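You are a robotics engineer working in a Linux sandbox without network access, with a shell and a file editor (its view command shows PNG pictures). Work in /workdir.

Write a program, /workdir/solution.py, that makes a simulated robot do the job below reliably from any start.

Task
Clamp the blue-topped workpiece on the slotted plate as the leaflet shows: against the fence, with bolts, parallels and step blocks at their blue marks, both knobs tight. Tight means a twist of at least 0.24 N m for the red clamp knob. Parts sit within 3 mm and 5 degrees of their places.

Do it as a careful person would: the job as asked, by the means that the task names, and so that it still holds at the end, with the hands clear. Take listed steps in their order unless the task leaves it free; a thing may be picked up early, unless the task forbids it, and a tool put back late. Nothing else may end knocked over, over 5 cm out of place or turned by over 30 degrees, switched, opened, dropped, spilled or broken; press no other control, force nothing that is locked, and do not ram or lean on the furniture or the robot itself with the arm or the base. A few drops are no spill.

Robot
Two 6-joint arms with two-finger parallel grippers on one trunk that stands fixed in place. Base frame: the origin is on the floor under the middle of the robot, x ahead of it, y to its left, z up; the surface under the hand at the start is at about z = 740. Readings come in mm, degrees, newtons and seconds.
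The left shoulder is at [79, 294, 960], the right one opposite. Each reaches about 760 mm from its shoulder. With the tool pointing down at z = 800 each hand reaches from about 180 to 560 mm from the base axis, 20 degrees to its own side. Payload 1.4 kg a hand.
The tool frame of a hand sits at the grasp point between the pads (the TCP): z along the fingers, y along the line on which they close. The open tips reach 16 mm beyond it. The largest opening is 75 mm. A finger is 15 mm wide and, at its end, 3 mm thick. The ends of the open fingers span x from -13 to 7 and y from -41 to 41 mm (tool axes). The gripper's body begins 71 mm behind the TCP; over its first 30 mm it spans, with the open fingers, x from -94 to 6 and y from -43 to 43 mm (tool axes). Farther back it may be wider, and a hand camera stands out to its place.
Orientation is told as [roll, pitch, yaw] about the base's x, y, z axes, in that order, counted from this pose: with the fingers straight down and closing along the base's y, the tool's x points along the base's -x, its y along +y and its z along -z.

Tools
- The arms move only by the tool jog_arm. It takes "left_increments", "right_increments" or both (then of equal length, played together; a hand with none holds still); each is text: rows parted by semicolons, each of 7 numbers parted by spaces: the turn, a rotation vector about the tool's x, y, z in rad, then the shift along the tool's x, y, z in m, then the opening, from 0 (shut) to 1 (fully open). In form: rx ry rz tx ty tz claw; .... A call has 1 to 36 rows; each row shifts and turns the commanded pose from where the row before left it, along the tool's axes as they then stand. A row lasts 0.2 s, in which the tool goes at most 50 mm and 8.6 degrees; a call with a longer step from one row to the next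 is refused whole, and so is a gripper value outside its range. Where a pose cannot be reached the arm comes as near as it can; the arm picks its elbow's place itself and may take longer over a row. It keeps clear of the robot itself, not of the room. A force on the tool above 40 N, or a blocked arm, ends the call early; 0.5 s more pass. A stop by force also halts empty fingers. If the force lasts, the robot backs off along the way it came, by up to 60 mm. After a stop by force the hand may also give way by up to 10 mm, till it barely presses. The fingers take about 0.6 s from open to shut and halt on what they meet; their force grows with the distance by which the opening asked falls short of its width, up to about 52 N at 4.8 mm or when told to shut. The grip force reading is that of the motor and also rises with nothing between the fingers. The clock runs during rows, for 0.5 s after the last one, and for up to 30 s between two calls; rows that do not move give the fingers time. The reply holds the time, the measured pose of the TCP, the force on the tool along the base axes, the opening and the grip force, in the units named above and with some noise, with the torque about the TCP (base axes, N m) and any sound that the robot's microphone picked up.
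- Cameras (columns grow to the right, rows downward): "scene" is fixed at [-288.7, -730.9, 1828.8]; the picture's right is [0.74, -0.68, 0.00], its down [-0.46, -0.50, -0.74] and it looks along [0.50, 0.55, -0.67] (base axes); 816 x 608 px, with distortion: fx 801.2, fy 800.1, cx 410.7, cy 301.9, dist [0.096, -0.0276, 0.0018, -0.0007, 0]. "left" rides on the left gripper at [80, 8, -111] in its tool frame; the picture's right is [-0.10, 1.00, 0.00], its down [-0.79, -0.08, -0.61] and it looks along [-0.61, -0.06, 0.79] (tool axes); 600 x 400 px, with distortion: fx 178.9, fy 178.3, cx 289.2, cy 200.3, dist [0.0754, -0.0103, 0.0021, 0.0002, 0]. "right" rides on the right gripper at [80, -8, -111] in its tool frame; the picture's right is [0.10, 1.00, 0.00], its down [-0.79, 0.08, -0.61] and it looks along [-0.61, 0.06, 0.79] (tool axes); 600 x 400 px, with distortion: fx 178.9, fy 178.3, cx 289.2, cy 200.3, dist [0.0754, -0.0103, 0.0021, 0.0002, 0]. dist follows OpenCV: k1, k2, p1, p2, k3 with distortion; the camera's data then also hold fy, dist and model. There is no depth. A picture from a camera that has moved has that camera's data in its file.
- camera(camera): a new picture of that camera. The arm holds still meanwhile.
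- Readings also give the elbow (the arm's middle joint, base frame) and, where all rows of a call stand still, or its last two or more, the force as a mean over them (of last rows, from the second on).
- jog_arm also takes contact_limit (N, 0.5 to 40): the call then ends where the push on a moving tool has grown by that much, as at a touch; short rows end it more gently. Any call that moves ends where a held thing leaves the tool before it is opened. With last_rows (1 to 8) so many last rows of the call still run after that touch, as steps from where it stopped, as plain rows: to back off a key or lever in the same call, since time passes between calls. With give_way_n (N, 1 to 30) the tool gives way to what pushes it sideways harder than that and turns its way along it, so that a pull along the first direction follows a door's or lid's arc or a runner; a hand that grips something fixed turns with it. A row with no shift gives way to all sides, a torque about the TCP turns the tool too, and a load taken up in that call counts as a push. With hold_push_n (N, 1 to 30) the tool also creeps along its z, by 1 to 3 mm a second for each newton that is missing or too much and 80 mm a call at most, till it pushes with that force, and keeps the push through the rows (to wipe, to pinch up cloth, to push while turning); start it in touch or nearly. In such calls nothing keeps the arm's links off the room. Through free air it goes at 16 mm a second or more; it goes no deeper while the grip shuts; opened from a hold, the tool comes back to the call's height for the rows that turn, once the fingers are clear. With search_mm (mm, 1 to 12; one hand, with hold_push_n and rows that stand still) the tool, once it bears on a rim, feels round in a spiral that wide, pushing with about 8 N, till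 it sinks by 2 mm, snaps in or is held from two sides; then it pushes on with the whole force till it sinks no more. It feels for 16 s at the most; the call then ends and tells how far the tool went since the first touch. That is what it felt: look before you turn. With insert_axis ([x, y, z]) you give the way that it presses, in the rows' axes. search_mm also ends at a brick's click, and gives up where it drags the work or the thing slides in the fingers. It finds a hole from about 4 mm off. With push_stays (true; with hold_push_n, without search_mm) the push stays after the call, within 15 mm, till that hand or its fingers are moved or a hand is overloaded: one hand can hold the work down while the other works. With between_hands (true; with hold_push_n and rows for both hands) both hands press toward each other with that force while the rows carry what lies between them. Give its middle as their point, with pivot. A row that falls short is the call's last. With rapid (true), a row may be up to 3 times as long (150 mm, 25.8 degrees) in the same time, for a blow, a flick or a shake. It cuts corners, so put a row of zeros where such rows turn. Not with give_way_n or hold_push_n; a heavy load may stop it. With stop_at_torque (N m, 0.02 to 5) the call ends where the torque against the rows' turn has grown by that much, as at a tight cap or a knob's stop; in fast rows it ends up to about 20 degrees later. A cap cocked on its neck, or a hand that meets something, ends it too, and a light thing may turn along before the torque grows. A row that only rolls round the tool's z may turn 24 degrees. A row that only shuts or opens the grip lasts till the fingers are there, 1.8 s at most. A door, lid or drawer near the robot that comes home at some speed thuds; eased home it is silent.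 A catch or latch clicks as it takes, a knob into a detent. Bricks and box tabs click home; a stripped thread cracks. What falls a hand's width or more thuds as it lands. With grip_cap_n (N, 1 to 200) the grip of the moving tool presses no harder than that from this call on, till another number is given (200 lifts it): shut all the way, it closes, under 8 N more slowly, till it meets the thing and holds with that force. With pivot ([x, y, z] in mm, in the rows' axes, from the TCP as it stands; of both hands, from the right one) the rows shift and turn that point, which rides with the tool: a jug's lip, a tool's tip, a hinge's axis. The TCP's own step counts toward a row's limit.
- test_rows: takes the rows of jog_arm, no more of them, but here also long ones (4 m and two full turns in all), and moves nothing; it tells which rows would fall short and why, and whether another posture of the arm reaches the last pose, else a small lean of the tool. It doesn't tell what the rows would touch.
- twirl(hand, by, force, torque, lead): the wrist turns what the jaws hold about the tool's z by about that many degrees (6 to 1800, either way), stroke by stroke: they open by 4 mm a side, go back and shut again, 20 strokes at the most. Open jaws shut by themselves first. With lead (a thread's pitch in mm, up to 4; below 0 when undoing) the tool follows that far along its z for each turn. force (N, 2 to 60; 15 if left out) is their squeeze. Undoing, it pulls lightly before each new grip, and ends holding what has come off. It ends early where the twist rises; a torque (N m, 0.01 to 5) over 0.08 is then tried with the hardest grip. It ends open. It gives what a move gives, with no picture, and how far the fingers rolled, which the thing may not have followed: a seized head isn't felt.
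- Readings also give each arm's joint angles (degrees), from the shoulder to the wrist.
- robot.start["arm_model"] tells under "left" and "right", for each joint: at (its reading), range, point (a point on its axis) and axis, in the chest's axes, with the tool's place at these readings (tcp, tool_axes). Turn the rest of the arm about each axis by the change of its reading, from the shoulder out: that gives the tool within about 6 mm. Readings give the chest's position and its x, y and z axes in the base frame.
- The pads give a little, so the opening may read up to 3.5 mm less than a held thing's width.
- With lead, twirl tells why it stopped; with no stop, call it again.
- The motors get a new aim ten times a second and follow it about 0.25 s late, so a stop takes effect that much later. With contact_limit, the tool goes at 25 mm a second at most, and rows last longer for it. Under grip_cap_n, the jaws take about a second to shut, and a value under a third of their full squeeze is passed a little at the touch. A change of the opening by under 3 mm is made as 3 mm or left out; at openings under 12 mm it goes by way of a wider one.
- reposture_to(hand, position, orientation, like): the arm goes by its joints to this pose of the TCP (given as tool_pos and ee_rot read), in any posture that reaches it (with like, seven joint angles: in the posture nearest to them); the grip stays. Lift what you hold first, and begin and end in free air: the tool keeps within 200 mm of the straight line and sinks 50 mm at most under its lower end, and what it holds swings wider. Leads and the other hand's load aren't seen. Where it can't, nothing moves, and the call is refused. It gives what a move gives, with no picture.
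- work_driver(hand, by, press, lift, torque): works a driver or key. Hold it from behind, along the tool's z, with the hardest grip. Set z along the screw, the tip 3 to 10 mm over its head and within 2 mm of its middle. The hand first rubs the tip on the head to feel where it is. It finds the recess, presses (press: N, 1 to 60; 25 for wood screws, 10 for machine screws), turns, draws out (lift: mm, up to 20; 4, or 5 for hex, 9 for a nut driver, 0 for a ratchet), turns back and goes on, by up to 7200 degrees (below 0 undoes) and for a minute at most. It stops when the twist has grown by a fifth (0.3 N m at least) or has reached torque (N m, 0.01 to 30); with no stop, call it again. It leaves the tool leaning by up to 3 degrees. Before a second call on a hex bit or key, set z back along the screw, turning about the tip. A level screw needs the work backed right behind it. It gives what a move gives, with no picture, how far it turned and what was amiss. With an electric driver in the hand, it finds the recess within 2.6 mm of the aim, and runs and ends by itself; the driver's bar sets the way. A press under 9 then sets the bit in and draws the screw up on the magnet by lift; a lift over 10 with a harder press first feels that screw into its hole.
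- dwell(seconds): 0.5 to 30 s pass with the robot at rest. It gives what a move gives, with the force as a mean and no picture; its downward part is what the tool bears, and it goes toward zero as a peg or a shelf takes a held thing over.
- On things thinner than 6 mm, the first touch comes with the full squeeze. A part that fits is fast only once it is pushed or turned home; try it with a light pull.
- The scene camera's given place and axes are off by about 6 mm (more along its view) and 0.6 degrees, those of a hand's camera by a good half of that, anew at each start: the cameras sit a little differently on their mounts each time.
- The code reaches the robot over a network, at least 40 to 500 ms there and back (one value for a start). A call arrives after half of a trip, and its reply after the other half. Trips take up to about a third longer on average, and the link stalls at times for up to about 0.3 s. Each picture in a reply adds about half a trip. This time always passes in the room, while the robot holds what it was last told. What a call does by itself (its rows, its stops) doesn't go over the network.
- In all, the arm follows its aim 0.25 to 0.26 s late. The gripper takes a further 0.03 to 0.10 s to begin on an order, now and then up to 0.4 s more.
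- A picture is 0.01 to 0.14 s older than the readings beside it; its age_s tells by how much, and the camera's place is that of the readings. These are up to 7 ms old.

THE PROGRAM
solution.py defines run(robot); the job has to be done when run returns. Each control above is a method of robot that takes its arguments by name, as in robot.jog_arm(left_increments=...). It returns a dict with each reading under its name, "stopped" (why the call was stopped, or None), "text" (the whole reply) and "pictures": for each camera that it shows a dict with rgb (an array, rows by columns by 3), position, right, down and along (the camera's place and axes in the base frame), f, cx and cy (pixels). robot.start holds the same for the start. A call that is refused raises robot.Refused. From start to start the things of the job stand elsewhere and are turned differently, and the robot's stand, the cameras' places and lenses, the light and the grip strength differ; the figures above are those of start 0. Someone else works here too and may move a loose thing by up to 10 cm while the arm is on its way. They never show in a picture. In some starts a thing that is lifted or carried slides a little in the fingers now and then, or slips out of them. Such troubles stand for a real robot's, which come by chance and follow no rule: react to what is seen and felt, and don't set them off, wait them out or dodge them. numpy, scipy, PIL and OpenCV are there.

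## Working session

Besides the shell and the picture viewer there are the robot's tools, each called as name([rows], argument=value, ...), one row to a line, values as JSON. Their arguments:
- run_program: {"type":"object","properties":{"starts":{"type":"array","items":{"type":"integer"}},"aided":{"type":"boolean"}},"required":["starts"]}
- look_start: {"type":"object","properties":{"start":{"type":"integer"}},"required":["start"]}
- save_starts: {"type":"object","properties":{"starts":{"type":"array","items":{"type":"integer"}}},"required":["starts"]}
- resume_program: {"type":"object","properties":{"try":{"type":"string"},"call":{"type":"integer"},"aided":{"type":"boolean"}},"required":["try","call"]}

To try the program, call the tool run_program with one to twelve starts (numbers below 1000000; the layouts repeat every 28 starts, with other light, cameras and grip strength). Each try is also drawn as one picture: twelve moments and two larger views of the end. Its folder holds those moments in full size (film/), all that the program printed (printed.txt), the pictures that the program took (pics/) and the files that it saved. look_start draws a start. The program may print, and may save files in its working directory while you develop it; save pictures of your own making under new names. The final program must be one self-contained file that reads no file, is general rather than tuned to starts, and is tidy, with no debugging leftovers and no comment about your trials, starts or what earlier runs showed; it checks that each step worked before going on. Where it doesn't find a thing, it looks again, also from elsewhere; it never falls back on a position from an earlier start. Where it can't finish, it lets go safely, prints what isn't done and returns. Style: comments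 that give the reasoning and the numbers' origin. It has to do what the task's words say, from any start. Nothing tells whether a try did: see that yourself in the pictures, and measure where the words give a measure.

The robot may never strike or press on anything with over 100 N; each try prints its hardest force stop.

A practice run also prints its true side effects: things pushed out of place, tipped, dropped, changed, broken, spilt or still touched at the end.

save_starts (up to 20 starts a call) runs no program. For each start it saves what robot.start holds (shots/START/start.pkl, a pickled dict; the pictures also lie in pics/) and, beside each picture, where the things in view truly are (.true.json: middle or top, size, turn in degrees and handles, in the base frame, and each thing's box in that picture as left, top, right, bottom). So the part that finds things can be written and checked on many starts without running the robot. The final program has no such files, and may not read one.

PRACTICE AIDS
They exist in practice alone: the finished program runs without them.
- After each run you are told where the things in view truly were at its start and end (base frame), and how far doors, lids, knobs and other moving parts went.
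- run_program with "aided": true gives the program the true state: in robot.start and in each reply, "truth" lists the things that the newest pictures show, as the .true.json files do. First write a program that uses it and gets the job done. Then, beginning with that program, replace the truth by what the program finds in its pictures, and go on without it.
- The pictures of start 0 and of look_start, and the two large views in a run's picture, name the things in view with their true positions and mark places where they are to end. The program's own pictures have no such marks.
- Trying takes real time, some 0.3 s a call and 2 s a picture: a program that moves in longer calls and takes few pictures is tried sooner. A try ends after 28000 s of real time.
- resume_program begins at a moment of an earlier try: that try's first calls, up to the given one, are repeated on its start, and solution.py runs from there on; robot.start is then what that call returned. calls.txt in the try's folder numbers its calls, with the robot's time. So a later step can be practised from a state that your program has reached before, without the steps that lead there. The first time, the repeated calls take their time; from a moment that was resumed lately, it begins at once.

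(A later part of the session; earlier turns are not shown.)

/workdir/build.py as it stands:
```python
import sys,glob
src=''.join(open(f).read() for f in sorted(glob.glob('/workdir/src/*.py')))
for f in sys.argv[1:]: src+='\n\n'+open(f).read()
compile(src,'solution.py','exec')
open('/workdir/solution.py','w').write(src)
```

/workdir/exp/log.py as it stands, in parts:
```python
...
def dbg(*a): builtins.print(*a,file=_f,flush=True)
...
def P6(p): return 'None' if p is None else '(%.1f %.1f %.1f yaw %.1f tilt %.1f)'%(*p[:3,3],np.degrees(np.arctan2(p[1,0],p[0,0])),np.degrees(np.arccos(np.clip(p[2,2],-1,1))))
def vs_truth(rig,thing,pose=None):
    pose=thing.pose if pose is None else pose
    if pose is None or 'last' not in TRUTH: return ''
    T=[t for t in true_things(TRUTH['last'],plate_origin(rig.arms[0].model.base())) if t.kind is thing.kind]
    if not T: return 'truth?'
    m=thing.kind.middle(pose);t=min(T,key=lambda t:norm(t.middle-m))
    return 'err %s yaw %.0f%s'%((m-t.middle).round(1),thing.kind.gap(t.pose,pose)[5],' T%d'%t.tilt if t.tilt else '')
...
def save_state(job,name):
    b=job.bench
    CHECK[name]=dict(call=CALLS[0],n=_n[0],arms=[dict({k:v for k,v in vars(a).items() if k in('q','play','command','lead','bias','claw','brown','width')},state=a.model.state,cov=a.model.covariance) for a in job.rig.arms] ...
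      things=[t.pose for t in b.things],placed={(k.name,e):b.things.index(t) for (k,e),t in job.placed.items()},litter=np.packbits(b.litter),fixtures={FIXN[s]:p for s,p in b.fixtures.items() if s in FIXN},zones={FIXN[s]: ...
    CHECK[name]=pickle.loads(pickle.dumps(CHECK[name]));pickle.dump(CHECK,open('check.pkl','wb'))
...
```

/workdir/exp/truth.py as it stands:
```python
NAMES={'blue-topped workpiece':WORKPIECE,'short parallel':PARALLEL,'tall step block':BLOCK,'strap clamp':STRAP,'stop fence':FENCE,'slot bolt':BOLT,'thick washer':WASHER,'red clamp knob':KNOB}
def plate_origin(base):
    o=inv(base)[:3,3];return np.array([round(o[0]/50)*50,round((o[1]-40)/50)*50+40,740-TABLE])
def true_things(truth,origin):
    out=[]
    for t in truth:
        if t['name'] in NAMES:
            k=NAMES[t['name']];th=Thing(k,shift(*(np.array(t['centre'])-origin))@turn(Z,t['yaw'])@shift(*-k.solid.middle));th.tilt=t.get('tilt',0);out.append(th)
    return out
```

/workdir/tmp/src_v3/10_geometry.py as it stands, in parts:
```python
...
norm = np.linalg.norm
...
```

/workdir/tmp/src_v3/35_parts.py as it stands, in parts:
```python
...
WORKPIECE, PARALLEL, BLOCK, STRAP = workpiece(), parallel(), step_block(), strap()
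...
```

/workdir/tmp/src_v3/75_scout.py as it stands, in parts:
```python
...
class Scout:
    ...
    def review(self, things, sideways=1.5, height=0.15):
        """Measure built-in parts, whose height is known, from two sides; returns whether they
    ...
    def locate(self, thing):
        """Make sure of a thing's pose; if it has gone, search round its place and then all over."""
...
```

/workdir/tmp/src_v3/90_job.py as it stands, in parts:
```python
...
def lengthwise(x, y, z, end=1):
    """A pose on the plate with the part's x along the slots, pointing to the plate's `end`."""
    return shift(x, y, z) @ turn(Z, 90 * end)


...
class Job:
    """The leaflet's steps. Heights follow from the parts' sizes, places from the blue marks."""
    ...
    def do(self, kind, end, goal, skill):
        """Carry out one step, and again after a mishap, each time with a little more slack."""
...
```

run_program(starts=[424,436,437,438,439,440,441,442,443,444,452,457], aided=false)

```text
start 424: the program ran to its end; ended at 2420 s after 1674 calls; force stops 0; side effects: none; picture: runs/062_start424/film.png
truly, at the start (base frame, mm): stop fence middle [506.0, -172.0, 767.0], turned 78.0 degrees; blue-topped workpiece middle [257.0, 184.0, 750.0], turned -82.0 degrees; slot bolt middle [539.0, -178.0, 787.0], turned -93.0 degrees; short parallel middle [284.0, 367.0, 748.0], turned -139.0 degrees; tall step block middle [518.0, 260.0, 762.0], turned 134.0 degrees; strap clamp middle [545.0, 347.0, 745.0], turned -100.0 degrees; thick washer middle [389.0, -170.0, 759.0], turned -93.0 degrees; slot bolt middle [535.0, -246.0, 787.0], turned -93.0 degrees; short parallel middle [481.0, 353.0, 748.0], turned 3.0 degrees; tall step block middle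 [701.0, 373.0, 762.0], turned -20.0 degrees; strap clamp middle [420.0, 315.0, 745.0], turned -91.0 degrees; thick washer middle [385.0, -238.0, 759.0], turned -93.0 degrees; red clamp knob middle [240.0, -55.0, 750.0], turned -57.0 degrees; red clamp knob middle [259.0, -245.0, 750.0], turned -137.0 degrees; clamping kit board middle [427.0, -206.0, 752.0], turned -93.0 degrees; bearing cap middle [330.0, -305.0, 746.0], turned 0.0 degrees
truly, at the end (base frame, mm): stop fence middle [432.0, 90.0, 779.0], turned 90.0 degrees; blue-topped workpiece middle [400.0, 89.0, 796.0], turned -90.0 degrees; slot bolt middle [400.0, 134.0, 796.0], turned -95.0 degrees; short parallel middle [387.0, 110.0, 778.0], turned -90.0 degrees; tall step block middle [400.0, 11.0, 792.0], turned -91.0 degrees; strap clamp middle [400.0, 144.0, 811.0], turned 91.0 degrees; thick washer middle [400.0, 47.0, 818.0], turned -59.0 degrees; slot bolt middle [400.0, 48.0, 796.0], turned -95.0 degrees; short parallel middle [389.0, 69.0, 778.0], turned -89.0 degrees; tall step block middle [400.0, 168.0, 792.0], turned 90.0 degrees; strap clamp middle [400.0, 35.0, 811.0], turned -90.0 degrees; thick washer middle [400.0, 133.0, 818.0], turned -51.0 degrees; red clamp knob middle [400.0, 48.0, 830.0], turned 50.0 degrees; red clamp knob middle [400.0, 134.0, 830.0], turned -49.0 degrees; short gib strip middle [273.0, -436.0, 751.0], turned 0.0 degrees; long gib strip middle [323.0, -448.0, 751.0], turned 0.0 degrees
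Mishap: a parallel is 2.3 mm off its place.
Mishap: a step block is 2.5 mm off its place.
Mishap: the left arm was stopped (stopped in row 5 (left hand): the held thing left the tool; the commanded pose is now the measured one).
Mishap: a strap is 5.6 mm off its place.
The workpiece is clamped.

start 436: the program ran to its end; ended at 2201 s after 1567 calls; force stops 0; side effects: none; picture: runs/062_start436/film.png
truly, at the start (base frame, mm): stop fence middle [524.0, -359.0, 759.0], turned 150.0 degrees; blue-topped workpiece middle [347.0, 264.0, 750.0], turned -87.0 degrees; slot bolt middle [604.0, -225.0, 787.0], turned -95.0 degrees; short parallel middle [388.0, 133.0, 748.0], turned -66.0 degrees; tall step block middle [617.0, 113.0, 762.0], turned 107.0 degrees; strap clamp middle [542.0, 223.0, 745.0], turned -90.0 degrees; thick washer middle [455.0, -211.0, 759.0], turned -95.0 degrees; slot bolt middle [599.0, -292.0, 787.0], turned -95.0 degrees; short parallel middle [454.0, 231.0, 748.0], turned -92.0 degrees; tall step block middle [711.0, 261.0, 762.0], turned 53.0 degrees; strap clamp middle [603.0, 226.0, 745.0], turned -88.0 degrees; thick washer middle [449.0, -279.0, 759.0], turned -95.0 degrees; red clamp knob middle [409.0, -225.0, 758.0], turned 113.0 degrees; red clamp knob middle [349.0, -413.0, 752.0], turned -19.0 degrees; short gib strip middle [373.0, -536.0, 751.0], turned 0.0 degrees; bearing cap middle [378.0, -439.0, 746.0], turned -33.0 degrees
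truly, at the end (base frame, mm): stop fence middle [532.0, -10.0, 779.0], turned 90.0 degrees; blue-topped workpiece middle [500.0, -10.0, 796.0], turned -90.0 degrees; slot bolt middle [500.0, 32.0, 796.0], turned -95.0 degrees; short parallel middle [489.0, -30.0, 778.0], turned -90.0 degrees; tall step block middle [501.0, -88.0, 792.0], turned -90.0 degrees; strap clamp middle [500.0, -63.0, 811.0], turned -91.0 degrees; thick washer middle [500.0, -53.0, 818.0], turned -108.0 degrees; slot bolt middle [500.0, -53.0, 796.0], turned -95.0 degrees; short parallel middle [488.0, 10.0, 778.0], turned -90.0 degrees; tall step block middle [500.0, 68.0, 792.0], turned 89.0 degrees; strap clamp middle [500.0, 44.0, 811.0], turned 89.0 degrees; thick washer middle [500.0, 33.0, 818.0], turned -64.0 degrees; red clamp knob middle [500.0, -53.0, 830.0], turned -40.0 degrees; red clamp knob middle [500.0, 32.0, 830.0], turned 89.0 degrees; bearing cap middle [378.0, -439.0, 746.0], turned -32.0 degrees; short gib strip middle [373.0, -536.0, 751.0], turned 0.0 degrees
Mishap: a step block is 1.7 mm off its place.
The workpiece is clamped.

start 437: the program ran to its end; ended at 2612 s after 1689 calls; force stops 0; side effects: none; picture: runs/062_start437/film.png
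truly, at the start (base frame, mm): stop fence middle [546.0, -182.0, 759.0], turned 86.0 degrees; blue-topped workpiece middle [306.0, 124.0, 750.0], turned 10.0 degrees; slot bolt middle [583.0, -266.0, 787.0], turned -95.0 degrees; short parallel middle [451.0, 229.0, 748.0], turned -148.0 degrees; tall step block middle [586.0, 177.0, 762.0], turned 176.0 degrees; strap clamp middle [349.0, 231.0, 745.0], turned 126.0 degrees; thick washer middle [434.0, -254.0, 759.0], turned -95.0 degrees; slot bolt middle [578.0, -334.0, 787.0], turned -95.0 degrees; short parallel middle [467.0, 318.0, 748.0], turned 15.0 degrees; tall step block middle [671.0, 249.0, 762.0], turned -150.0 degrees; strap clamp middle [557.0, 103.0, 745.0], turned -87.0 degrees; thick washer middle [428.0, -321.0, 759.0], turned -95.0 degrees; red clamp knob middle [280.0, -128.0, 750.0], turned -82.0 degrees; red clamp knob middle [346.0, -339.0, 758.0], turned 70.0 degrees; short gib strip middle [323.0, -536.0, 751.0], turned 0.0 degrees; long gib strip middle [373.0, -548.0, 751.0], turned 0.0 degrees
truly, at the end (base frame, mm): stop fence middle [482.0, -10.0, 779.0], turned 90.0 degrees; blue-topped workpiece middle [450.0, -10.0, 796.0], turned -90.0 degrees; slot bolt middle [450.0, 34.0, 796.0], turned -95.0 degrees; short parallel middle [438.0, -30.0, 778.0], turned -90.0 degrees; tall step block middle [450.0, -89.0, 792.0], turned -90.0 degrees; strap clamp middle [450.0, 42.0, 811.0], turned 88.0 degrees; thick washer middle [451.0, -53.0, 818.0], turned 103.0 degrees; slot bolt middle [450.0, -53.0, 796.0], turned -95.0 degrees; short parallel middle [439.0, 9.0, 778.0], turned 90.0 degrees; tall step block middle [450.0, 68.0, 792.0], turned 90.0 degrees; strap clamp middle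 [451.0, -66.0, 811.0], turned -90.0 degrees; thick washer middle [450.0, 33.0, 818.0], turned 105.0 degrees; red clamp knob middle [450.0, -53.0, 830.0], turned 85.0 degrees; red clamp knob middle [450.0, 34.0, 830.0], turned 57.0 degrees; short gib strip middle [323.0, -536.0, 751.0], turned 0.0 degrees; long gib strip middle [373.0, -548.0, 751.0], turned 0.0 degrees
Mishap: a parallel is 2.7 mm off its place.
Mishap: a step block is 1.8 mm off its place.
Mishap: a washer is not where it was expected.
Mishap: a washer is not where it was expected.
The workpiece is clamped.

start 438: the program ran to its end; ended at 2291 s after 1636 calls; force stops 0; side effects: none; picture: runs/062_start438/film.png
truly, at the start (base frame, mm): stop fence middle [515.0, -393.0, 769.0], turned -91.0 degrees; blue-topped workpiece middle [316.0, 221.0, 750.0], turned -37.0 degrees; slot bolt middle [591.0, -360.0, 787.0], turned -91.0 degrees; short parallel middle [384.0, 103.0, 748.0], turned 28.0 degrees; tall step block middle [573.0, -8.0, 762.0], turned 156.0 degrees; strap clamp middle [464.0, 223.0, 745.0], turned -104.0 degrees; thick washer middle [441.0, -357.0, 759.0], turned -91.0 degrees; slot bolt middle [590.0, -428.0, 787.0], turned -91.0 degrees; short parallel middle [461.0, 142.0, 748.0], turned -128.0 degrees; tall step block middle [631.0, 195.0, 762.0], turned 28.0 degrees; strap clamp middle [533.0, 113.0, 745.0], turned -117.0 degrees; thick washer middle [440.0, -425.0, 759.0], turned -91.0 degrees; red clamp knob middle [313.0, -251.0, 750.0], turned 174.0 degrees; red clamp knob middle [319.0, -445.0, 753.0], turned -101.0 degrees; red sealing washer middle [280.0, 565.0, 758.0], turned 0.0 degrees; short gib strip middle [323.0, -636.0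, 751.0], turned 0.0 degrees
truly, at the end (base frame, mm): stop fence middle [482.0, -110.0, 779.0], turned -90.0 degrees; blue-topped workpiece middle [450.0, -109.0, 796.0], turned -90.0 degrees; slot bolt middle [450.0, -66.0, 796.0], turned -95.0 degrees; short parallel middle [438.0, -131.0, 778.0], turned -90.0 degrees; tall step block middle [451.0, -188.0, 792.0], turned -91.0 degrees; strap clamp middle [450.0, -54.0, 811.0], turned 90.0 degrees; thick washer middle [449.0, -152.0, 818.0], turned 90.0 degrees; slot bolt middle [450.0, -152.0, 796.0], turned -95.0 degrees; short parallel middle [438.0, -89.0, 778.0], turned -90.0 degrees; tall step block middle [451.0, -31.0, 792.0], turned 90.0 degrees; strap clamp middle [450.0, -164.0, 811.0], turned -90.0 degrees; thick washer middle [450.0, -66.0, 818.0], turned -72.0 degrees; red clamp knob middle [450.0, -152.0, 830.0], turned 150.0 degrees; red clamp knob middle [450.0, -66.0, 830.0], turned 40.0 degrees; bearing cap middle [380.0, -505.0, 746.0], turned 0.0 degrees; short gib strip middle [323.0, -636.0, 751.0], turned 0.0 degrees
Mishap: a step block is 1.7 mm off its place.
The workpiece is clamped.

start 439: the program ran to its end; ended at 2337 s after 1638 calls; force stops 0; side effects: none; picture: runs/062_start439/film.png
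truly, at the start (base frame, mm): stop fence middle [493.0, -201.0, 751.0], turned 66.0 degrees; blue-topped workpiece middle [314.0, 171.0, 750.0], turned -21.0 degrees; slot bolt middle [583.0, -247.0, 787.0], turned -84.0 degrees; short parallel middle [396.0, 239.0, 748.0], turned 27.0 degrees; tall step block middle [607.0, 75.0, 762.0], turned -81.0 degrees; strap clamp middle [495.0, 254.0, 745.0], turned -92.0 degrees; thick washer middle [434.0, -262.0, 759.0], turned -84.0 degrees; slot bolt middle [590.0, -315.0, 787.0], turned -84.0 degrees; short parallel middle [319.0, 323.0, 748.0], turned 81.0 degrees; tall step block middle [717.0, 246.0, 762.0], turned 30.0 degrees; strap clamp middle [567.0, 234.0, 745.0], turned -101.0 degrees; thick washer middle [441.0, -330.0, 759.0], turned -84.0 degrees; red clamp knob middle [256.0, -270.0, 750.0], turned -158.0 degrees; red clamp knob middle [384.0, -302.0, 758.0], turned -168.0 degrees; short gib strip middle [323.0, -536.0, 751.0], turned 0.0 degrees; long gib strip middle [373.0, -548.0, 751.0], turned 0.0 degrees
truly, at the end (base frame, mm): stop fence middle [482.0, -10.0, 779.0], turned -90.0 degrees; blue-topped workpiece middle [450.0, -11.0, 796.0], turned -90.0 degrees; slot bolt middle [450.0, 34.0, 796.0], turned -95.0 degrees; short parallel middle [438.0, -31.0, 778.0], turned 90.0 degrees; tall step block middle [450.0, -89.0, 792.0], turned -90.0 degrees; strap clamp middle [450.0, 43.0, 811.0], turned 89.0 degrees; thick washer middle [449.0, -52.0, 818.0], turned -29.0 degrees; slot bolt middle [450.0, -52.0, 796.0], turned -95.0 degrees; short parallel middle [438.0, 10.0, 778.0], turned -90.0 degrees; tall step block middle [449.0, 68.0, 792.0], turned 91.0 degrees; strap clamp middle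 [449.0, -66.0, 811.0], turned -89.0 degrees; thick washer middle [450.0, 33.0, 818.0], turned 122.0 degrees; red clamp knob middle [450.0, 34.0, 830.0], turned -172.0 degrees; red clamp knob middle [450.0, -52.0, 830.0], turned 45.0 degrees; short gib strip middle [323.0, -536.0, 751.0], turned 0.0 degrees; long gib strip middle [373.0, -548.0, 751.0], turned 0.0 degrees
Mishap: a step block is 2.1 mm off its place.
Mishap: a knob is not where it was expected.
The workpiece is clamped.

start 440: the program ran to its end; ended at 2913 s after 1560 calls; force stops 0; side effects: none; picture: runs/062_start440/film.png
truly, at the start (base frame, mm): stop fence middle [406.0, -446.0, 759.0], turned -12.0 degrees; blue-topped workpiece middle [204.0, 15.0, 750.0], turned 166.0 degrees; slot bolt middle [477.0, -322.0, 787.0], turned -89.0 degrees; short parallel middle [285.0, 124.0, 748.0], turned 140.0 degrees; tall step block middle [473.0, -20.0, 762.0], turned -17.0 degrees; strap clamp middle [390.0, 182.0, 745.0], turned -92.0 degrees; thick washer middle [327.0, -326.0, 759.0], turned -89.0 degrees; slot bolt middle [479.0, -390.0, 787.0], turned -89.0 degrees; short parallel middle [406.0, 124.0, 748.0], turned 93.0 degrees; tall step block middle [557.0, 180.0, 762.0], turned -92.0 degrees; strap clamp middle [500.0, 87.0, 745.0], turned -79.0 degrees; thick washer middle [329.0, -394.0, 759.0], turned -89.0 degrees; red clamp knob middle [251.0, -380.0, 758.0], turned 138.0 degrees; red clamp knob middle [277.0, -479.0, 752.0], turned -94.0 degrees; clamping kit board middle [368.0, -359.0, 752.0], turned -89.0 degrees; bearing cap middle [253.0, -495.0, 746.0], turned -11.0 degrees
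truly, at the end (base frame, mm): stop fence middle [382.0, -110.0, 779.0], turned 90.0 degrees; blue-topped workpiece middle [350.0, -111.0, 796.0], turned -90.0 degrees; slot bolt middle [350.0, -67.0, 796.0], turned -95.0 degrees; short parallel middle [338.0, -130.0, 778.0], turned -90.0 degrees; tall step block middle [350.0, -188.0, 792.0], turned -90.0 degrees; strap clamp middle [350.0, -56.0, 811.0], turned 90.0 degrees; thick washer middle [349.0, -152.0, 818.0], turned 26.0 degrees; slot bolt middle [350.0, -153.0, 796.0], turned -95.0 degrees; short parallel middle [338.0, -91.0, 778.0], turned 90.0 degrees; tall step block middle [350.0, -32.0, 792.0], turned 91.0 degrees; strap clamp middle [350.0, -165.0, 811.0], turned -90.0 degrees; thick washer middle [350.0, -67.0, 818.0], turned -5.0 degrees; red clamp knob middle [350.0, -152.0, 830.0], turned 142.0 degrees; red clamp knob middle [350.0, -67.0, 830.0], turned 130.0 degrees; bearing cap middle [251.0, -494.0, 746.0], turned -10.0 degrees; bearing cap middle [375.0, -505.0, 746.0], turned 0.0 degrees
Mishap: the left arm was stopped (stopped in row 7 (left hand): the held thing left the tool; the commanded pose is now the measured one).
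Mishap: a knob would not go in.
The workpiece is clamped.

start 441: the program ran to its end; ended at 3130 s after 1857 calls; force stops 0; side effects: none; picture: runs/062_start441/film.png
truly, at the start (base frame, mm): stop fence middle [528.0, -366.0, 767.0], turned 32.0 degrees; blue-topped workpiece middle [371.0, 220.0, 750.0], turned 169.0 degrees; slot bolt middle [594.0, -279.0, 787.0], turned -79.0 degrees; short parallel middle [387.0, 6.0, 748.0], turned 103.0 degrees; tall step block middle [634.0, 106.0, 762.0], turned 76.0 degrees; strap clamp middle [544.0, 164.0, 745.0], turned -91.0 degrees; thick washer middle [447.0, -307.0, 759.0], turned -79.0 degrees; slot bolt middle [607.0, -346.0, 787.0], turned -79.0 degrees; short parallel middle [371.0, 108.0, 748.0], turned -72.0 degrees; tall step block middle [689.0, 199.0, 762.0], turned -154.0 degrees; strap clamp middle [600.0, 193.0, 745.0], turned -91.0 degrees; thick washer middle [460.0, -374.0, 759.0], turned -79.0 degrees; red clamp knob middle [352.0, -105.0, 750.0], turned -152.0 degrees; red clamp knob middle [362.0, -368.0, 758.0], turned -96.0 degrees; clamping kit board middle [493.0, -333.0, 752.0], turned -79.0 degrees; bearing cap middle [430.0, -455.0, 746.0], turned 0.0 degrees
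truly, at the end (base frame, mm): stop fence middle [532.0, -60.0, 779.0], turned 90.0 degrees; blue-topped workpiece middle [500.0, -60.0, 796.0], turned 90.0 degrees; slot bolt middle [500.0, -17.0, 796.0], turned -95.0 degrees; short parallel middle [487.0, -80.0, 778.0], turned 89.0 degrees; tall step block middle [501.0, -138.0, 792.0], turned -89.0 degrees; strap clamp middle [500.0, -115.0, 811.0], turned -91.0 degrees; thick washer middle [500.0, -103.0, 818.0], turned -73.0 degrees; slot bolt middle [500.0, -103.0, 796.0], turned -95.0 degrees; short parallel middle [489.0, -40.0, 778.0], turned -90.0 degrees; tall step block middle [500.0, 18.0, 792.0], turned 91.0 degrees; strap clamp middle [500.0, -4.0, 811.0], turned 90.0 degrees; thick washer middle [500.0, -18.0, 818.0], turned 123.0 degrees; red clamp knob middle [500.0, -102.0, 830.0], turned 62.0 degrees; red clamp knob middle [500.0, -18.0, 830.0], turned -131.0 degrees; short gib strip middle [373.0, -586.0, 751.0], turned 0.0 degrees; bearing cap middle [430.0, -455.0, 746.0], turned 0.0 degrees
Mishap: a step block is not where it was expected.
Mishap: a strap is 2.2 mm off its place.
The workpiece is clamped.

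start 442: the program ran to its end; ended at 2608 s after 1689 calls; force stops 0; side effects: none; picture: runs/062_start442/film.png
truly, at the start (base frame, mm): stop fence middle [442.0, -229.0, 759.0], turned -25.0 degrees; blue-topped workpiece middle [266.0, 228.0, 750.0], turned -148.0 degrees; slot bolt middle [513.0, -325.0, 787.0], turned -90.0 degrees; short parallel middle [314.0, 121.0, 748.0], turned 180.0 degrees; tall step block middle [518.0, 65.0, 762.0], turned -18.0 degrees; strap clamp middle [445.0, 178.0, 745.0], turned -81.0 degrees; thick washer middle [363.0, -325.0, 759.0], turned -90.0 degrees; short parallel middle [356.0, 184.0, 748.0], turned 158.0 degrees; tall step block middle [631.0, 214.0, 762.0], turned -48.0 degrees; strap clamp middle [510.0, 173.0, 745.0], turned 81.0 degrees; thick washer middle [363.0, -393.0, 759.0], turned -90.0 degrees; red clamp knob middle [263.0, -99.0, 750.0], turned -11.0 degrees; red clamp knob middle [315.0, -259.0, 750.0], turned 41.0 degrees; clamping kit board middle [403.0, -359.0, 752.0], turned -90.0 degrees; bearing cap middle [330.0, -455.0, 746.0], turned 0.0 degrees; bearing cap middle [425.0, -455.0, 746.0], turned 0.0 degrees
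truly, at the end (base frame, mm): stop fence middle [432.0, -60.0, 779.0], turned 89.0 degrees; blue-topped workpiece middle [400.0, -60.0, 796.0], turned 89.0 degrees; slot bolt middle [400.0, -17.0, 796.0], turned -95.0 degrees; short parallel middle [388.0, -81.0, 778.0], turned -89.0 degrees; tall step block middle [400.0, -138.0, 792.0], turned -90.0 degrees; strap clamp middle [400.0, -114.0, 811.0], turned -89.0 degrees; thick washer middle [399.0, -102.0, 818.0], turned 20.0 degrees; slot bolt middle [400.0, -103.0, 796.0], turned -95.0 degrees; short parallel middle [387.0, -40.0, 778.0], turned 90.0 degrees; tall step block middle [400.0, 19.0, 792.0], turned 89.0 degrees; strap clamp middle [400.0, -5.0, 811.0], turned 90.0 degrees; thick washer middle [400.0, -18.0, 818.0], turned 86.0 degrees; red clamp knob middle [400.0, -103.0, 830.0], turned -72.0 degrees; red clamp knob middle [400.0, -17.0, 830.0], turned -49.0 degrees; bearing cap middle [330.0, -455.0, 746.0], turned 0.0 degrees; short gib strip middle [273.0, -586.0, 751.0], turned 0.0 degrees
Mishap: a step block does not sit in the fingers as it should.
Mishap: a strap is 1.9 mm off its place.
Mishap: a strap is not where it was expected.
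The workpiece is clamped.

start 443: the program ran to its end; ended at 2551 s after 1724 calls; force stops 0; side effects: none; picture: runs/062_start443/film.png
truly, at the start (base frame, mm): stop fence middle [541.0, -319.0, 767.0], turned 58.0 degrees; blue-topped workpiece middle [371.0, 113.0, 750.0], turned -60.0 degrees; slot bolt middle [587.0, -322.0, 787.0], turned -92.0 degrees; short parallel middle [450.0, 141.0, 748.0], turned -174.0 degrees; tall step block middle [597.0, 48.0, 762.0], turned -109.0 degrees; strap clamp middle [502.0, 130.0, 745.0], turned -87.0 degrees; thick washer middle [437.0, -317.0, 759.0], turned -92.0 degrees; slot bolt middle [584.0, -390.0, 787.0], turned -92.0 degrees; short parallel middle [304.0, 174.0, 748.0], turned 12.0 degrees; tall step block middle [715.0, 158.0, 762.0], turned 72.0 degrees; strap clamp middle [570.0, 171.0, 745.0], turned -65.0 degrees; thick washer middle [434.0, -385.0, 759.0], turned -92.0 degrees; red clamp knob middle [288.0, -298.0, 750.0], turned 132.0 degrees; red clamp knob middle [300.0, -482.0, 750.0], turned -12.0 degrees; red sealing washer middle [280.0, 565.0, 758.0], turned 0.0 degrees; knurled bowl nut middle [335.0, 565.0, 755.0], turned 0.0 degrees
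truly, at the end (base frame, mm): stop fence middle [482.0, -110.0, 779.0], turned 90.0 degrees; blue-topped workpiece middle [450.0, -110.0, 796.0], turned -90.0 degrees; slot bolt middle [450.0, -68.0, 796.0], turned -95.0 degrees; short parallel middle [437.0, -130.0, 778.0], turned -88.0 degrees; tall step block middle [450.0, -188.0, 792.0], turned -90.0 degrees; strap clamp middle [450.0, -166.0, 811.0], turned -91.0 degrees; thick washer middle [451.0, -153.0, 818.0], turned -2.0 degrees; slot bolt middle [450.0, -153.0, 796.0], turned -95.0 degrees; short parallel middle [438.0, -91.0, 778.0], turned -91.0 degrees; tall step block middle [449.0, -33.0, 792.0], turned 90.0 degrees; strap clamp middle [451.0, -56.0, 811.0], turned 89.0 degrees; thick washer middle [450.0, -67.0, 818.0], turned 132.0 degrees; red clamp knob middle [450.0, -153.0, 830.0], turned -4.0 degrees; red clamp knob middle [450.0, -68.0, 830.0], turned 150.0 degrees; float bowl middle [210.0, 565.0, 766.0], turned 0.0 degrees; red sealing washer middle [280.0, 565.0, 758.0], turned 0.0 degrees
Mishap: a workpiece is 1.8 mm off its place.
The workpiece is clamped.

start 444: the program ran to its end; ended at 2368 s after 1575 calls; force stops 0; side effects: none; picture: runs/062_start444/film.png
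truly, at the start (base frame, mm): stop fence middle [422.0, -184.0, 759.0], turned 85.0 degrees; blue-topped workpiece middle [266.0, 270.0, 750.0], turned -119.0 degrees; slot bolt middle [477.0, -254.0, 787.0], turned -88.0 degrees; short parallel middle [315.0, 187.0, 748.0], turned -133.0 degrees; tall step block middle [494.0, 196.0, 762.0], turned -96.0 degrees; strap clamp middle [385.0, 322.0, 745.0], turned 57.0 degrees; thick washer middle [328.0, -261.0, 759.0], turned -88.0 degrees; slot bolt middle [480.0, -322.0, 787.0], turned -88.0 degrees; short parallel middle [468.0, 308.0, 748.0], turned -86.0 degrees; tall step block middle [646.0, 264.0, 762.0], turned 6.0 degrees; strap clamp middle [513.0, 259.0, 745.0], turned -163.0 degrees; thick washer middle [330.0, -328.0, 759.0], turned -88.0 degrees; red clamp knob middle [275.0, -185.0, 750.0], turned -51.0 degrees; red clamp knob middle [233.0, -349.0, 758.0], turned 156.0 degrees; short gib strip middle [273.0, -536.0, 751.0], turned 0.0 degrees; long gib strip middle [323.0, -548.0, 751.0], turned 0.0 degrees
truly, at the end (base frame, mm): stop fence middle [432.0, -10.0, 779.0], turned 90.0 degrees; blue-topped workpiece middle [399.0, -10.0, 796.0], turned 90.0 degrees; slot bolt middle [400.0, 34.0, 796.0], turned -95.0 degrees; short parallel middle [388.0, -31.0, 778.0], turned -89.0 degrees; tall step block middle [400.0, -88.0, 792.0], turned -90.0 degrees; strap clamp middle [400.0, 44.0, 811.0], turned 90.0 degrees; thick washer middle [400.0, -52.0, 818.0], turned -36.0 degrees; slot bolt middle [400.0, -53.0, 796.0], turned -95.0 degrees; short parallel middle [389.0, 9.0, 778.0], turned -90.0 degrees; tall step block middle [401.0, 68.0, 792.0], turned 89.0 degrees; strap clamp middle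 [400.0, -65.0, 811.0], turned -90.0 degrees; thick washer middle [400.0, 33.0, 818.0], turned 21.0 degrees; red clamp knob middle [400.0, -53.0, 830.0], turned 149.0 degrees; red clamp knob middle [400.0, 34.0, 830.0], turned -49.0 degrees; short gib strip middle [273.0, -536.0, 751.0], turned 0.0 degrees; long gib strip middle [323.0, -548.0, 751.0], turned 0.0 degrees
Mishap: a bolt met something before it was down.
The workpiece is clamped.

start 452: the program ran to its end; ended at 1418 s after 865 calls; force stops 0; side effects: none; picture: runs/062_start452/film.png
truly, at the start (base frame, mm): stop fence middle [506.0, -172.0, 767.0], turned 78.0 degrees; blue-topped workpiece middle [257.0, 184.0, 750.0], turned -82.0 degrees; slot bolt middle [539.0, -178.0, 787.0], turned -93.0 degrees; short parallel middle [284.0, 367.0, 748.0], turned -139.0 degrees; tall step block middle [517.0, 260.0, 762.0], turned 134.0 degrees; strap clamp middle [544.0, 348.0, 745.0], turned -100.0 degrees; thick washer middle [389.0, -170.0, 759.0], turned -93.0 degrees; slot bolt middle [535.0, -246.0, 787.0], turned -93.0 degrees; short parallel middle [481.0, 353.0, 748.0], turned 3.0 degrees; tall step block middle [701.0, 373.0, 762.0], turned -20.0 degrees; strap clamp middle [420.0, 315.0, 745.0], turned -91.0 degrees; thick washer middle [385.0, -238.0, 759.0], turned -93.0 degrees; red clamp knob middle [240.0, -55.0, 750.0], turned -57.0 degrees; red clamp knob middle [259.0, -245.0, 750.0], turned -137.0 degrees; clamping kit board middle [427.0, -206.0, 752.0], turned -93.0 degrees; bearing cap middle [330.0, -305.0, 746.0], turned 0.0 degrees
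truly, at the end (base frame, mm): stop fence middle [432.0, 90.0, 779.0], turned 89.0 degrees; blue-topped workpiece middle [400.0, 92.0, 796.0], turned -91.0 degrees; slot bolt middle [399.0, 133.0, 795.0], turned -90.0 degrees; short parallel middle [389.0, 111.0, 778.0], turned -89.0 degrees; tall step block middle [401.0, 12.0, 792.0], turned -89.0 degrees; strap clamp middle [544.0, 348.0, 745.0], turned -100.0 degrees; thick washer middle [389.0, -170.0, 759.0], turned -93.0 degrees; slot bolt middle [400.0, 48.0, 795.0], turned -90.0 degrees; short parallel middle [387.0, 69.0, 778.0], turned 93.0 degrees; tall step block middle [701.0, 373.0, 762.0], turned -20.0 degrees; strap clamp middle [420.0, 315.0, 745.0], turned -91.0 degrees; thick washer middle [385.0, -238.0, 759.0], turned -93.0 degrees; red clamp knob middle [240.0, -55.0, 750.0], turned -57.0 degrees; red clamp knob middle [259.0, -245.0, 750.0], turned -137.0 degrees; short gib strip middle [273.0, -436.0, 751.0], turned 0.0 degrees; long gib strip middle [323.0, -448.0, 751.0], turned 0.0 degrees
Mishap: the left arm was stopped (stopped in row 11 (left hand): the held thing left the tool; the commanded pose is now the measured one).
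Mishap: neither arm has a way to take a step block as it is needed.
Mishap: neither arm has a way to take a step block as it is needed.
Mishap: neither arm has a way to take a step block as it is needed.
Mishap: neither arm has a way to take a step block as it is needed.
Mishap: the fingers did not get down round a step block.
Mishap: neither arm has a way to take a step block as it is needed.
Mishap: neither arm has a way to take a step block as it is needed.
Mishap: neither arm has a way to take a step block as it is needed.
Mishap: neither arm has a way to take a step block as it is needed.
Mishap: neither arm has a way to take a step block as it is needed.
Not done: a step block could not be put in its place; step block not placed; strap not placed; strap not placed; washer not placed; washer not placed; knob not placed; knob not placed.

start 457: the program ran to its end; ended at 3529 s after 2183 calls; force stops 0; side effects: none; picture: runs/062_start457/film.png
truly, at the start (base frame, mm): stop fence middle [571.0, -158.0, 763.0], turned -94.0 degrees; blue-topped workpiece middle [356.0, 235.0, 750.0], turned 45.0 degrees; slot bolt middle [627.0, -174.0, 787.0], turned -86.0 degrees; short parallel middle [368.0, 141.0, 748.0], turned -33.0 degrees; tall step block middle [637.0, 155.0, 762.0], turned 150.0 degrees; strap clamp middle [532.0, 274.0, 745.0], turned -86.0 degrees; thick washer middle [477.0, -184.0, 759.0], turned -86.0 degrees; slot bolt middle [632.0, -241.0, 787.0], turned -86.0 degrees; short parallel middle [451.0, 246.0, 748.0], turned -83.0 degrees; tall step block middle [760.0, 320.0, 762.0], turned 55.0 degrees; strap clamp middle [612.0, 254.0, 745.0], turned 137.0 degrees; thick washer middle [482.0, -251.0, 759.0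], turned -86.0 degrees; red clamp knob middle [351.0, -57.0, 750.0], turned -36.0 degrees; red clamp knob middle [326.0, -211.0, 750.0], turned 135.0 degrees; short gib strip middle [373.0, -486.0, 751.0], turned 0.0 degrees; long gib strip middle [423.0, -498.0, 751.0], turned 0.0 degrees
truly, at the end (base frame, mm): stop fence middle [532.0, 40.0, 779.0], turned -90.0 degrees; blue-topped workpiece middle [500.0, 40.0, 796.0], turned -90.0 degrees; slot bolt middle [500.0, 83.0, 796.0], turned -95.0 degrees; short parallel middle [488.0, 20.0, 778.0], turned -90.0 degrees; tall step block middle [501.0, -38.0, 792.0], turned -89.0 degrees; strap clamp middle [500.0, 93.0, 811.0], turned 89.0 degrees; thick washer middle [500.0, -3.0, 818.0], turned -29.0 degrees; slot bolt middle [500.0, -2.0, 796.0], turned -95.0 degrees; short parallel middle [489.0, 60.0, 778.0], turned -90.0 degrees; tall step block middle [500.0, 117.0, 792.0], turned 90.0 degrees; strap clamp middle [500.0, -16.0, 811.0], turned -90.0 degrees; thick washer middle [500.0, 83.0, 818.0], turned -27.0 degrees; red clamp knob middle [500.0, -2.0, 830.0], turned 0.0 degrees; red clamp knob middle [500.0, 83.0, 830.0], turned 41.0 degrees; short gib strip middle [373.0, -486.0, 751.0], turned 0.0 degrees; long gib strip middle [423.0, -498.0, 751.0], turned 0.0 degrees
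Mishap: the left arm was stopped (stopped in row 8 (left hand): the held thing left the tool; the commanded pose is now the measured one).
Mishap: a strap is not where it was expected.
Mishap: a strap is 2.0 mm off its place.
Mishap: a strap is 2.1 mm off its place.
Mishap: a strap is 3.8 mm off its place.
Mishap: a strap is 2.3 mm off its place.
Mishap: a strap is 2.3 mm off its place.
Mishap: a strap has crept 2.8 mm off its place.
The workpiece is clamped.
```

```bash
cd /workdir && export OMP_NUM_THREADS=1 && cat > exp/farblock.py <<'E'
def _bld(self):
    save_state(self,'surveyed')
    for t in self.bench.things: dbg('PRINT survey',t.kind.name,P6(t.pose),vs_truth(self.rig,t))
    t=max((t for t in self.bench.things if t.kind is BLOCK),key=lambda t:999 if t.pose is None else norm(t.middle))
    self.scout.locate(t);save_state(self,'located')
    for o in self.bench.things:
        if o.kind is BLOCK and o is not t: self.placed[BLOCK,-1]=o;o.goal=o.pose
    self.scout.review([o]);self.check_loose_parts=lambda *a,**k:None
    self.do(BLOCK,1,lengthwise(0,78.2,0,1),self.stand)
Job.build=_bld;Job.inspect=lambda s:None
E
python build.py exp/truth.py exp/log.py exp/farblock.py; cat src/80_planner.py; grep -n "def comfort" -B12 -A22 src/*.py | cut -d- -f3-
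```

```text
# ---------------------------------------------------------------- planning grasps

def on_finger(points, margin):
    """Which points (tool frame) lie within the finger's outline, seen along the closing axis."""
    x, z = points[..., X], points[..., Z]
    back = np.interp(z, [-72, -12, 8, FINGER_TIP], [-88, -29.5, -11, FINGER_END])
    return (z < FINGER_TIP + margin) & (x < FINGER_FRONT + margin) & (x > back - margin)


@functools.cache
class Grasps:
    """The ways to hold a kind of part: tool poses in the part's frame, widths and costs."""

    CELL = 1.5
    PAD = (points := grid(np.arange(-30, 7, CELL), [0], np.arange(15.25, -8, -CELL)))[on_finger(points, 0)]

    def __init__(self, kind):
        found = [self.sample(kind, pinch, angle)
                 for pinch in kind.pinches for angle in np.arange(0, 360, 7.5)]
        self.tools, self.widths, self.costs = (np.concatenate(column) for column in zip(*found))

    def sample(self, kind, pinch, angle):
        """The grasps of a pair of faces whose fingers point one way."""
        corners = np.vstack([box(x0, x1, 0, 0, z0, z1) for x0, x1, z0, z1 in pinch.faces])
        local = apply(turn(Y, -angle), corners)
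        low, size = local.min(0), np.ptp(local, axis=0)
        depths = np.unique(np.minimum([6, 9, 13, 18, 26, 36, 48, size[Z] - 1.2], size[Z] + 3))
        side = np.clip(size[X] / 2 - 5, 0, 21)
        aside = low[X] + size[X] / 2 + np.linspace(-side, side, 2 * round(side / 7) + 1)
        tools = np.array([turn(Y, angle) @ shift(x, 0, low[Z] + depth - FINGER_TIP) @ flip
                          for x in aside for depth in depths for flip in turns(2)])
        pad = apply(tools, self.PAD)
        x, z = pad[..., X, None], pad[..., Z, None]
        x0, x1, z0, z1 = pinch.faces.T
        touch = ((x > x0) & (x < x1) & (z > z0) & (z < z1)).any(-1)
        area = touch.sum(1) * self.CELL ** 2 + 1e-6
        centre = (touch[..., None] * pad).sum(1) * self.CELL ** 2 / area[:, None]
        skin = apply(inv(pinch.frame), kind.skin)
        lever = norm((centre - skin.mean(0))[:, ::2], axis=1)
        # The part must stay out of the palm, and its wider places away from the fingers.
        held = apply(inv(tools), skin)
        wider = abs(skin[:, Y]) > pinch.width / 2 + 0.3
        fits = (held[..., Z].min(1) > -52) & ~on_finger(held[:, wider], 1.5).any(1) & (area > 20)
        costs = 50 / np.minimum(area, 160) + lever / 18 + pinch.width ** 2 / 9000
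        tools = pinch.frame @ tools
        if kind.faces is not None:
            sight = unit((tools @ CAMERA_MOUNT[1])[:, :3, 3] - kind.solid.middle)
            costs += 1.5 * ramp((sight @ kind.faces.T).max(1), 0.4, 0.2)
        return tools[fits], np.full(fits.sum(), pinch.width), costs[fits]


class Stop:
    """Somewhere a part is taken from or brought to, with what each grasp costs there.

    `poses` are equally good poses of the part. From each it must also be able to make the
    `moves` (motions in the world frame). Tilting the fingers by `tilt` degrees costs one unit.
    With `closing`, they have to close along that world axis.
    """

    SPARE = 3.5  # mm between a pad and the part as the fingers come and go

    def __init__(self, rig, kind, poses, relief, moves=(), tilt=40, toll=0, closing=None):
        self.rig, self.kind, self.poses, self.relief = rig, kind, poses, relief
        self.grasps = Grasps(kind)
        self.moves = [np.eye(4), *moves]
        tools = poses[:, None] @ self.grasps.tools
        # With a level closing axis the fingers can come and go straight down and up.
        sound = (tools[..., Z, Z] < -0.36) & (abs(tools[..., Z, Y]) < 0.3)
        if closing is not None:
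            sound &= abs(tools[..., closing, Y]) > 0.9
        sound[sound] = (tools[sound][:, Z] @ HAND_OUTLINE.T).min(1) > TABLE
        tools = tools[sound]
        lean = np.degrees(np.arccos(-tools[:, Z, Z].clip(-1, 1)))
        # Near the trunk, the beam may stand between the hand's camera and the part.
        to_base = inv(rig.bench.fixtures[BEAM])
        eyes = (to_base @ raised(tools, 20) @ CAMERA_MOUNT[1])[:, :3, 3]
        toll = toll + 2 * BEAM.hides(eyes, kind.middle(to_base @ poses[0]))
        self.costs = np.full((2,) + sound.shape, np.inf)
        for costs, arm in zip(self.costs, rig.arms):
            q = arm.joints(np.array([*self.moves, shift(z=35)])[:, None] @ tools)
            costs[sound] = (comfort(q).max(0) + 1.5 * stretch(q[0]) + arm.distrust(q[0])
                            + (lean / tilt) ** 2 + toll)
        self.checked = ~np.isfinite(self.costs).any(0)

    def check(self, grasps):
        """Add the cost of tight room to these grasps; that is too slow to do for all."""
        i, j = np.nonzero(~self.checked[:, grasps])
        j = grasps[j]
        self.checked[i, j] = True
        tools = self.poses[i] @ self.grasps.tools[j]
        opening = np.minimum(self.grasps.widths[j] + 2 * self.SPARE, MAX_OPENING)
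        room = np.min([self.relief.hand_room(move @ tools, opening, 0.7) for move in self.moves], 0)
        tips = FINGER_SKIN[::12] + opening[:, None, None] * [0, 0.5, 0]
        litter = self.rig.bench.in_litter(apply(tools, np.hstack([tips, tips * [1, -1, 1]])))
        self.costs[:, i, j] += np.where(room < 0, np.inf, 2.5 / (room.clip(0) + 1) + litter / 4)

    def pose_for(self, arm, grasp):
        return self.poses[self.costs[arm, :, grasp].argmin()]


class Move:
    """The first move on the cheapest way from `origin` to `target`, by way of other stops if
    that pays. Room is checked only along the way that looks best, until that way stands."""

    def __init__(self, origin, target, others=()):
        stops, grasps, self.kind = [target, *others, origin], origin.grasps, origin.kind
        unchecked = True
        while unchecked:
            unchecked = False
            visit = np.array([stop.costs.min(1).ravel() for stop in stops])
            # The cost from each stop to the target; four moves bring any part upright and there.
            onward = np.r_[0, np.full(len(others) + 1, np.inf)]
            for _ in range(4):
                arrive = (visit + onward[:, None])[:-1]
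                leave = visit + np.tile(grasps.costs, 2) + arrive.min(0)
                onward[1:] = leave[1:].min(1)
            self.cost, here = onward[-1], len(stops) - 1
            if np.isinf(self.cost):
                return
            while here:
                best = np.argsort(leave[here])[:120]
                there, (arm, grasp) = arrive[:, best[0]].argmin(), divmod(best[0], len(grasps.costs))
                if stops[here] is origin:
                    self.arm, self.target = origin.rig.arms[arm], stops[there]
                    self.width, self.hold = grasps.widths[grasp], inv(grasps.tools[grasp])
                    self.start, self.end = origin.pose_for(arm, grasp), self.target.pose_for(arm, grasp)
                for stop in (stops[here], stops[there]):
                    if not stop.checked[:, grasp].all():
                        unchecked = True
                        stop.check(np.unique(best[np.isfinite(leave[here, best])] % len(grasps.costs)))
                here = there

    def feasible(self):
        if np.isinf(self.cost):
            raise Mishap(f"neither arm has a way to take a {self.kind.name} as it is needed")
        return self


def table_spots(rig, kind, point, but=()):
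    """Free spots of the table: three where both arms reach best, and one near a point."""
    spots, room = rig.bench.free_spots(kind, but)
    far = np.max([norm((spots - arm.shoulder)[:, :2], axis=1) for arm in rig.arms], 0)
    cramped = ramp(spots[:, X] - rig.arms[0].shoulder[X], 230, 170)  # the wrist would meet the trunk
    chosen = []
    for distance in (far, far, far, norm(spots - point, axis=1)):
        cost = distance / 60 - np.minimum(room, 70) / 15 + 2.5 * cramped
        cost += sum(10 * (norm(spots - spot, axis=1) < 70) for spot in chosen)
        chosen.append(spots[cost.argmin()])
    return chosen


def table_stops(rig, thing, relief):
    kind, stops = thing.kind, []
    spots = table_spots(rig, kind, thing.middle, [thing])
    # An upright part is left so; any other may have to be turned over step by step. Near the
    # table the hand can swing through hardly 90 degrees, so a lean may have to do.
    upright = (thing.pose @ kind.symmetry)[:, Z, Z].max() > 0.9
    for rest in kind.rests[:1] if upright else kind.rests + kind.leans:
        alike = ((rest @ kind.symmetry @ inv(rest))[:, Z, Z] > 0.99).sum()
        stops += [Stop(rig, kind, shift(*spot) @ turn(Z, heading) @ rest @ kind.symmetry, relief,
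                       toll=kind.middle(rest)[Z] / 40 + kind.levelled(rest)[1] / 20)
                  for spot in spots for heading in np.arange(0, 360 / alike, 30)]
    return stops


def askew(rig, thing, relief, skew):
    """The stop at which a thing is taken with the hand turned by `skew` degrees either way.

    It swings into line as the fingers close, if they reach well over both of its faces; if they
    catch only a corner, it is squeezed out.
    """
    kind, turned = thing.kind, about(thing.middle, turn(Z, [skew, -skew])) @ thing.pose
    stop = Stop(rig, kind, (turned[:, None] @ kind.symmetry).reshape(-1, 4, 4), relief, toll=skew / 12)
    i, j = np.nonzero(~stop.checked)
    skin = apply(inv(stop.poses[i] @ stop.grasps.tools[j]) @ thing.pose, kind.skin)
    for depth, toll in ((6, 5), (11, skew / 20)):
        span = np.ptp(skin[..., Y] * on_finger(skin + [0, 0, depth], 0), axis=1)
        stop.costs[:, i, j] += toll * (span < 0.9 * stop.grasps.widths[j])
    return stop


def plan(rig, thing, target):
    """The next move of a thing towards the target: straight there, or to a spot on the table."""
    kind, relief = thing.kind, target.relief
    origin = Stop(rig, kind, thing.pose @ kind.symmetry, relief)
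    move = Move(origin, target)
    if move.cost < 6:
        return move
    others = table_stops(rig, thing, relief)
    move = Move(origin, target, others)
    for skew in (12, 24, 36):  # for what lies at the very edge of reach
        if np.isfinite(move.cost) and stretch(move.arm.joints(move.start @ inv(move.hold))) < 0.6:
            break
        move = min(move, Move(askew(rig, thing, relief, skew), target, others), key=lambda move: move.cost)
    return move.feasible()
    """By how many mm the hand stays out of the robot's guard round its beam and its shoulder,
    and its camera away from the upper arm."""
    tool = forward(q, 1)
    balls = apply(tool, GUARD_BALLS[:, :3])
    beam = norm((balls[..., ::2] - [140, 850]).clip(0), axis=-1)
    post = norm((balls - SHOULDER + [0, 0, 60]).clip([-np.inf, -np.inf, 0]), axis=-1) - 60
    upper_arm = shift(*SHOULDER) @ turn(Z, -q[..., 0]) @ shift(SHOULDER_OFFSET) @ turn(Y, q[..., 1])
    camera = (inv(upper_arm) @ tool @ CAMERA_MOUNT[1])[..., :3, 3]
    camera[..., Z] -= camera[..., Z].clip(-60, UPPER_ARM)
    return np.minimum((np.minimum(beam, post) - GUARD_BALLS[:, 3]).min(-1), norm(camera, axis=-1) - 95)


src/70_rig.py:28:def comfort(q, slack=0):
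    """A cost that grows near the joints' limits; infinite where the arm has no room to trim or
    comes too close to the robot itself."""
    room = joint_room(q)
    cost, sound = np.full(room.shape, np.inf), room > 3 - slack
    cost[sound] = np.where(body_room(q[sound]) > -slack, 8 / np.maximum(room[sound], 3), np.inf)
    return cost


def stretch(q):
    """From 0 to 1, how nearly straight the arm is; then it jerks by 3 mm instead of 1."""
    return ramp(np.nan_to_num(q[..., 2]), 55, 35)


def joint_path(waypoints):
    """Points about two degrees apart on the straight joint moves through the waypoints."""
    return np.vstack([np.linspace(a, b, int(abs(b - a).max() / 2) + 2)
                      for a, b in zip(waypoints, waypoints[1:])])


class Rig:
    """The two arms with their cameras, and the bench as far as it is known."""
```

run_program(starts=[452], aided=true)

```text
start 452: the program ran to its end; ended at 429 s after 254 calls; force stops 0; side effects: none; picture: runs/063_start452/film.png
truly, at the start (base frame, mm): stop fence middle [506.0, -172.0, 767.0], turned 78.0 degrees; blue-topped workpiece middle [257.0, 184.0, 750.0], turned -82.0 degrees; slot bolt middle [539.0, -178.0, 787.0], turned -93.0 degrees; short parallel middle [284.0, 367.0, 748.0], turned -139.0 degrees; tall step block middle [517.0, 260.0, 762.0], turned 134.0 degrees; strap clamp middle [544.0, 348.0, 745.0], turned -100.0 degrees; thick washer middle [389.0, -170.0, 759.0], turned -93.0 degrees; slot bolt middle [535.0, -246.0, 787.0], turned -93.0 degrees; short parallel middle [481.0, 353.0, 748.0], turned 3.0 degrees; tall step block middle [701.0, 373.0, 762.0], turned -20.0 degrees; strap clamp middle [420.0, 315.0, 745.0], turned -91.0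 degrees; thick washer middle [385.0, -238.0, 759.0], turned -93.0 degrees; red clamp knob middle [240.0, -55.0, 750.0], turned -57.0 degrees; red clamp knob middle [259.0, -245.0, 750.0], turned -137.0 degrees; clamping kit board middle [427.0, -206.0, 752.0], turned -93.0 degrees; bearing cap middle [330.0, -305.0, 746.0], turned 0.0 degrees
truly, at the end (base frame, mm): stop fence middle [506.0, -172.0, 767.0], turned 78.0 degrees; blue-topped workpiece middle [257.0, 184.0, 750.0], turned -82.0 degrees; slot bolt middle [539.0, -178.0, 787.0], turned -93.0 degrees; short parallel middle [284.0, 367.0, 748.0], turned -139.0 degrees; tall step block middle [517.0, 260.0, 762.0], turned 134.0 degrees; strap clamp middle [544.0, 348.0, 745.0], turned -100.0 degrees; thick washer middle [389.0, -170.0, 759.0], turned -93.0 degrees; slot bolt middle [535.0, -246.0, 787.0], turned -93.0 degrees; short parallel middle [481.0, 353.0, 748.0], turned 3.0 degrees; tall step block middle [400.0, 169.0, 792.0], turned 91.0 degrees; strap clamp middle [420.0, 315.0, 745.0], turned -91.0 degrees; thick washer middle [385.0, -238.0, 759.0], turned -93.0 degrees; red clamp knob middle [240.0, -55.0, 750.0], turned -57.0 degrees; red clamp knob middle [259.0, -245.0, 750.0], turned -137.0 degrees; short gib strip middle [273.0, -436.0, 751.0], turned 0.0 degrees; long gib strip middle [323.0, -448.0, 751.0], turned 0.0 degrees
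Not done: bolt not placed; bolt not placed; fence not placed; parallel not placed; parallel not placed; workpiece not placed; strap not placed; strap not placed; washer not placed; washer not placed; knob not placed; knob not placed.
```

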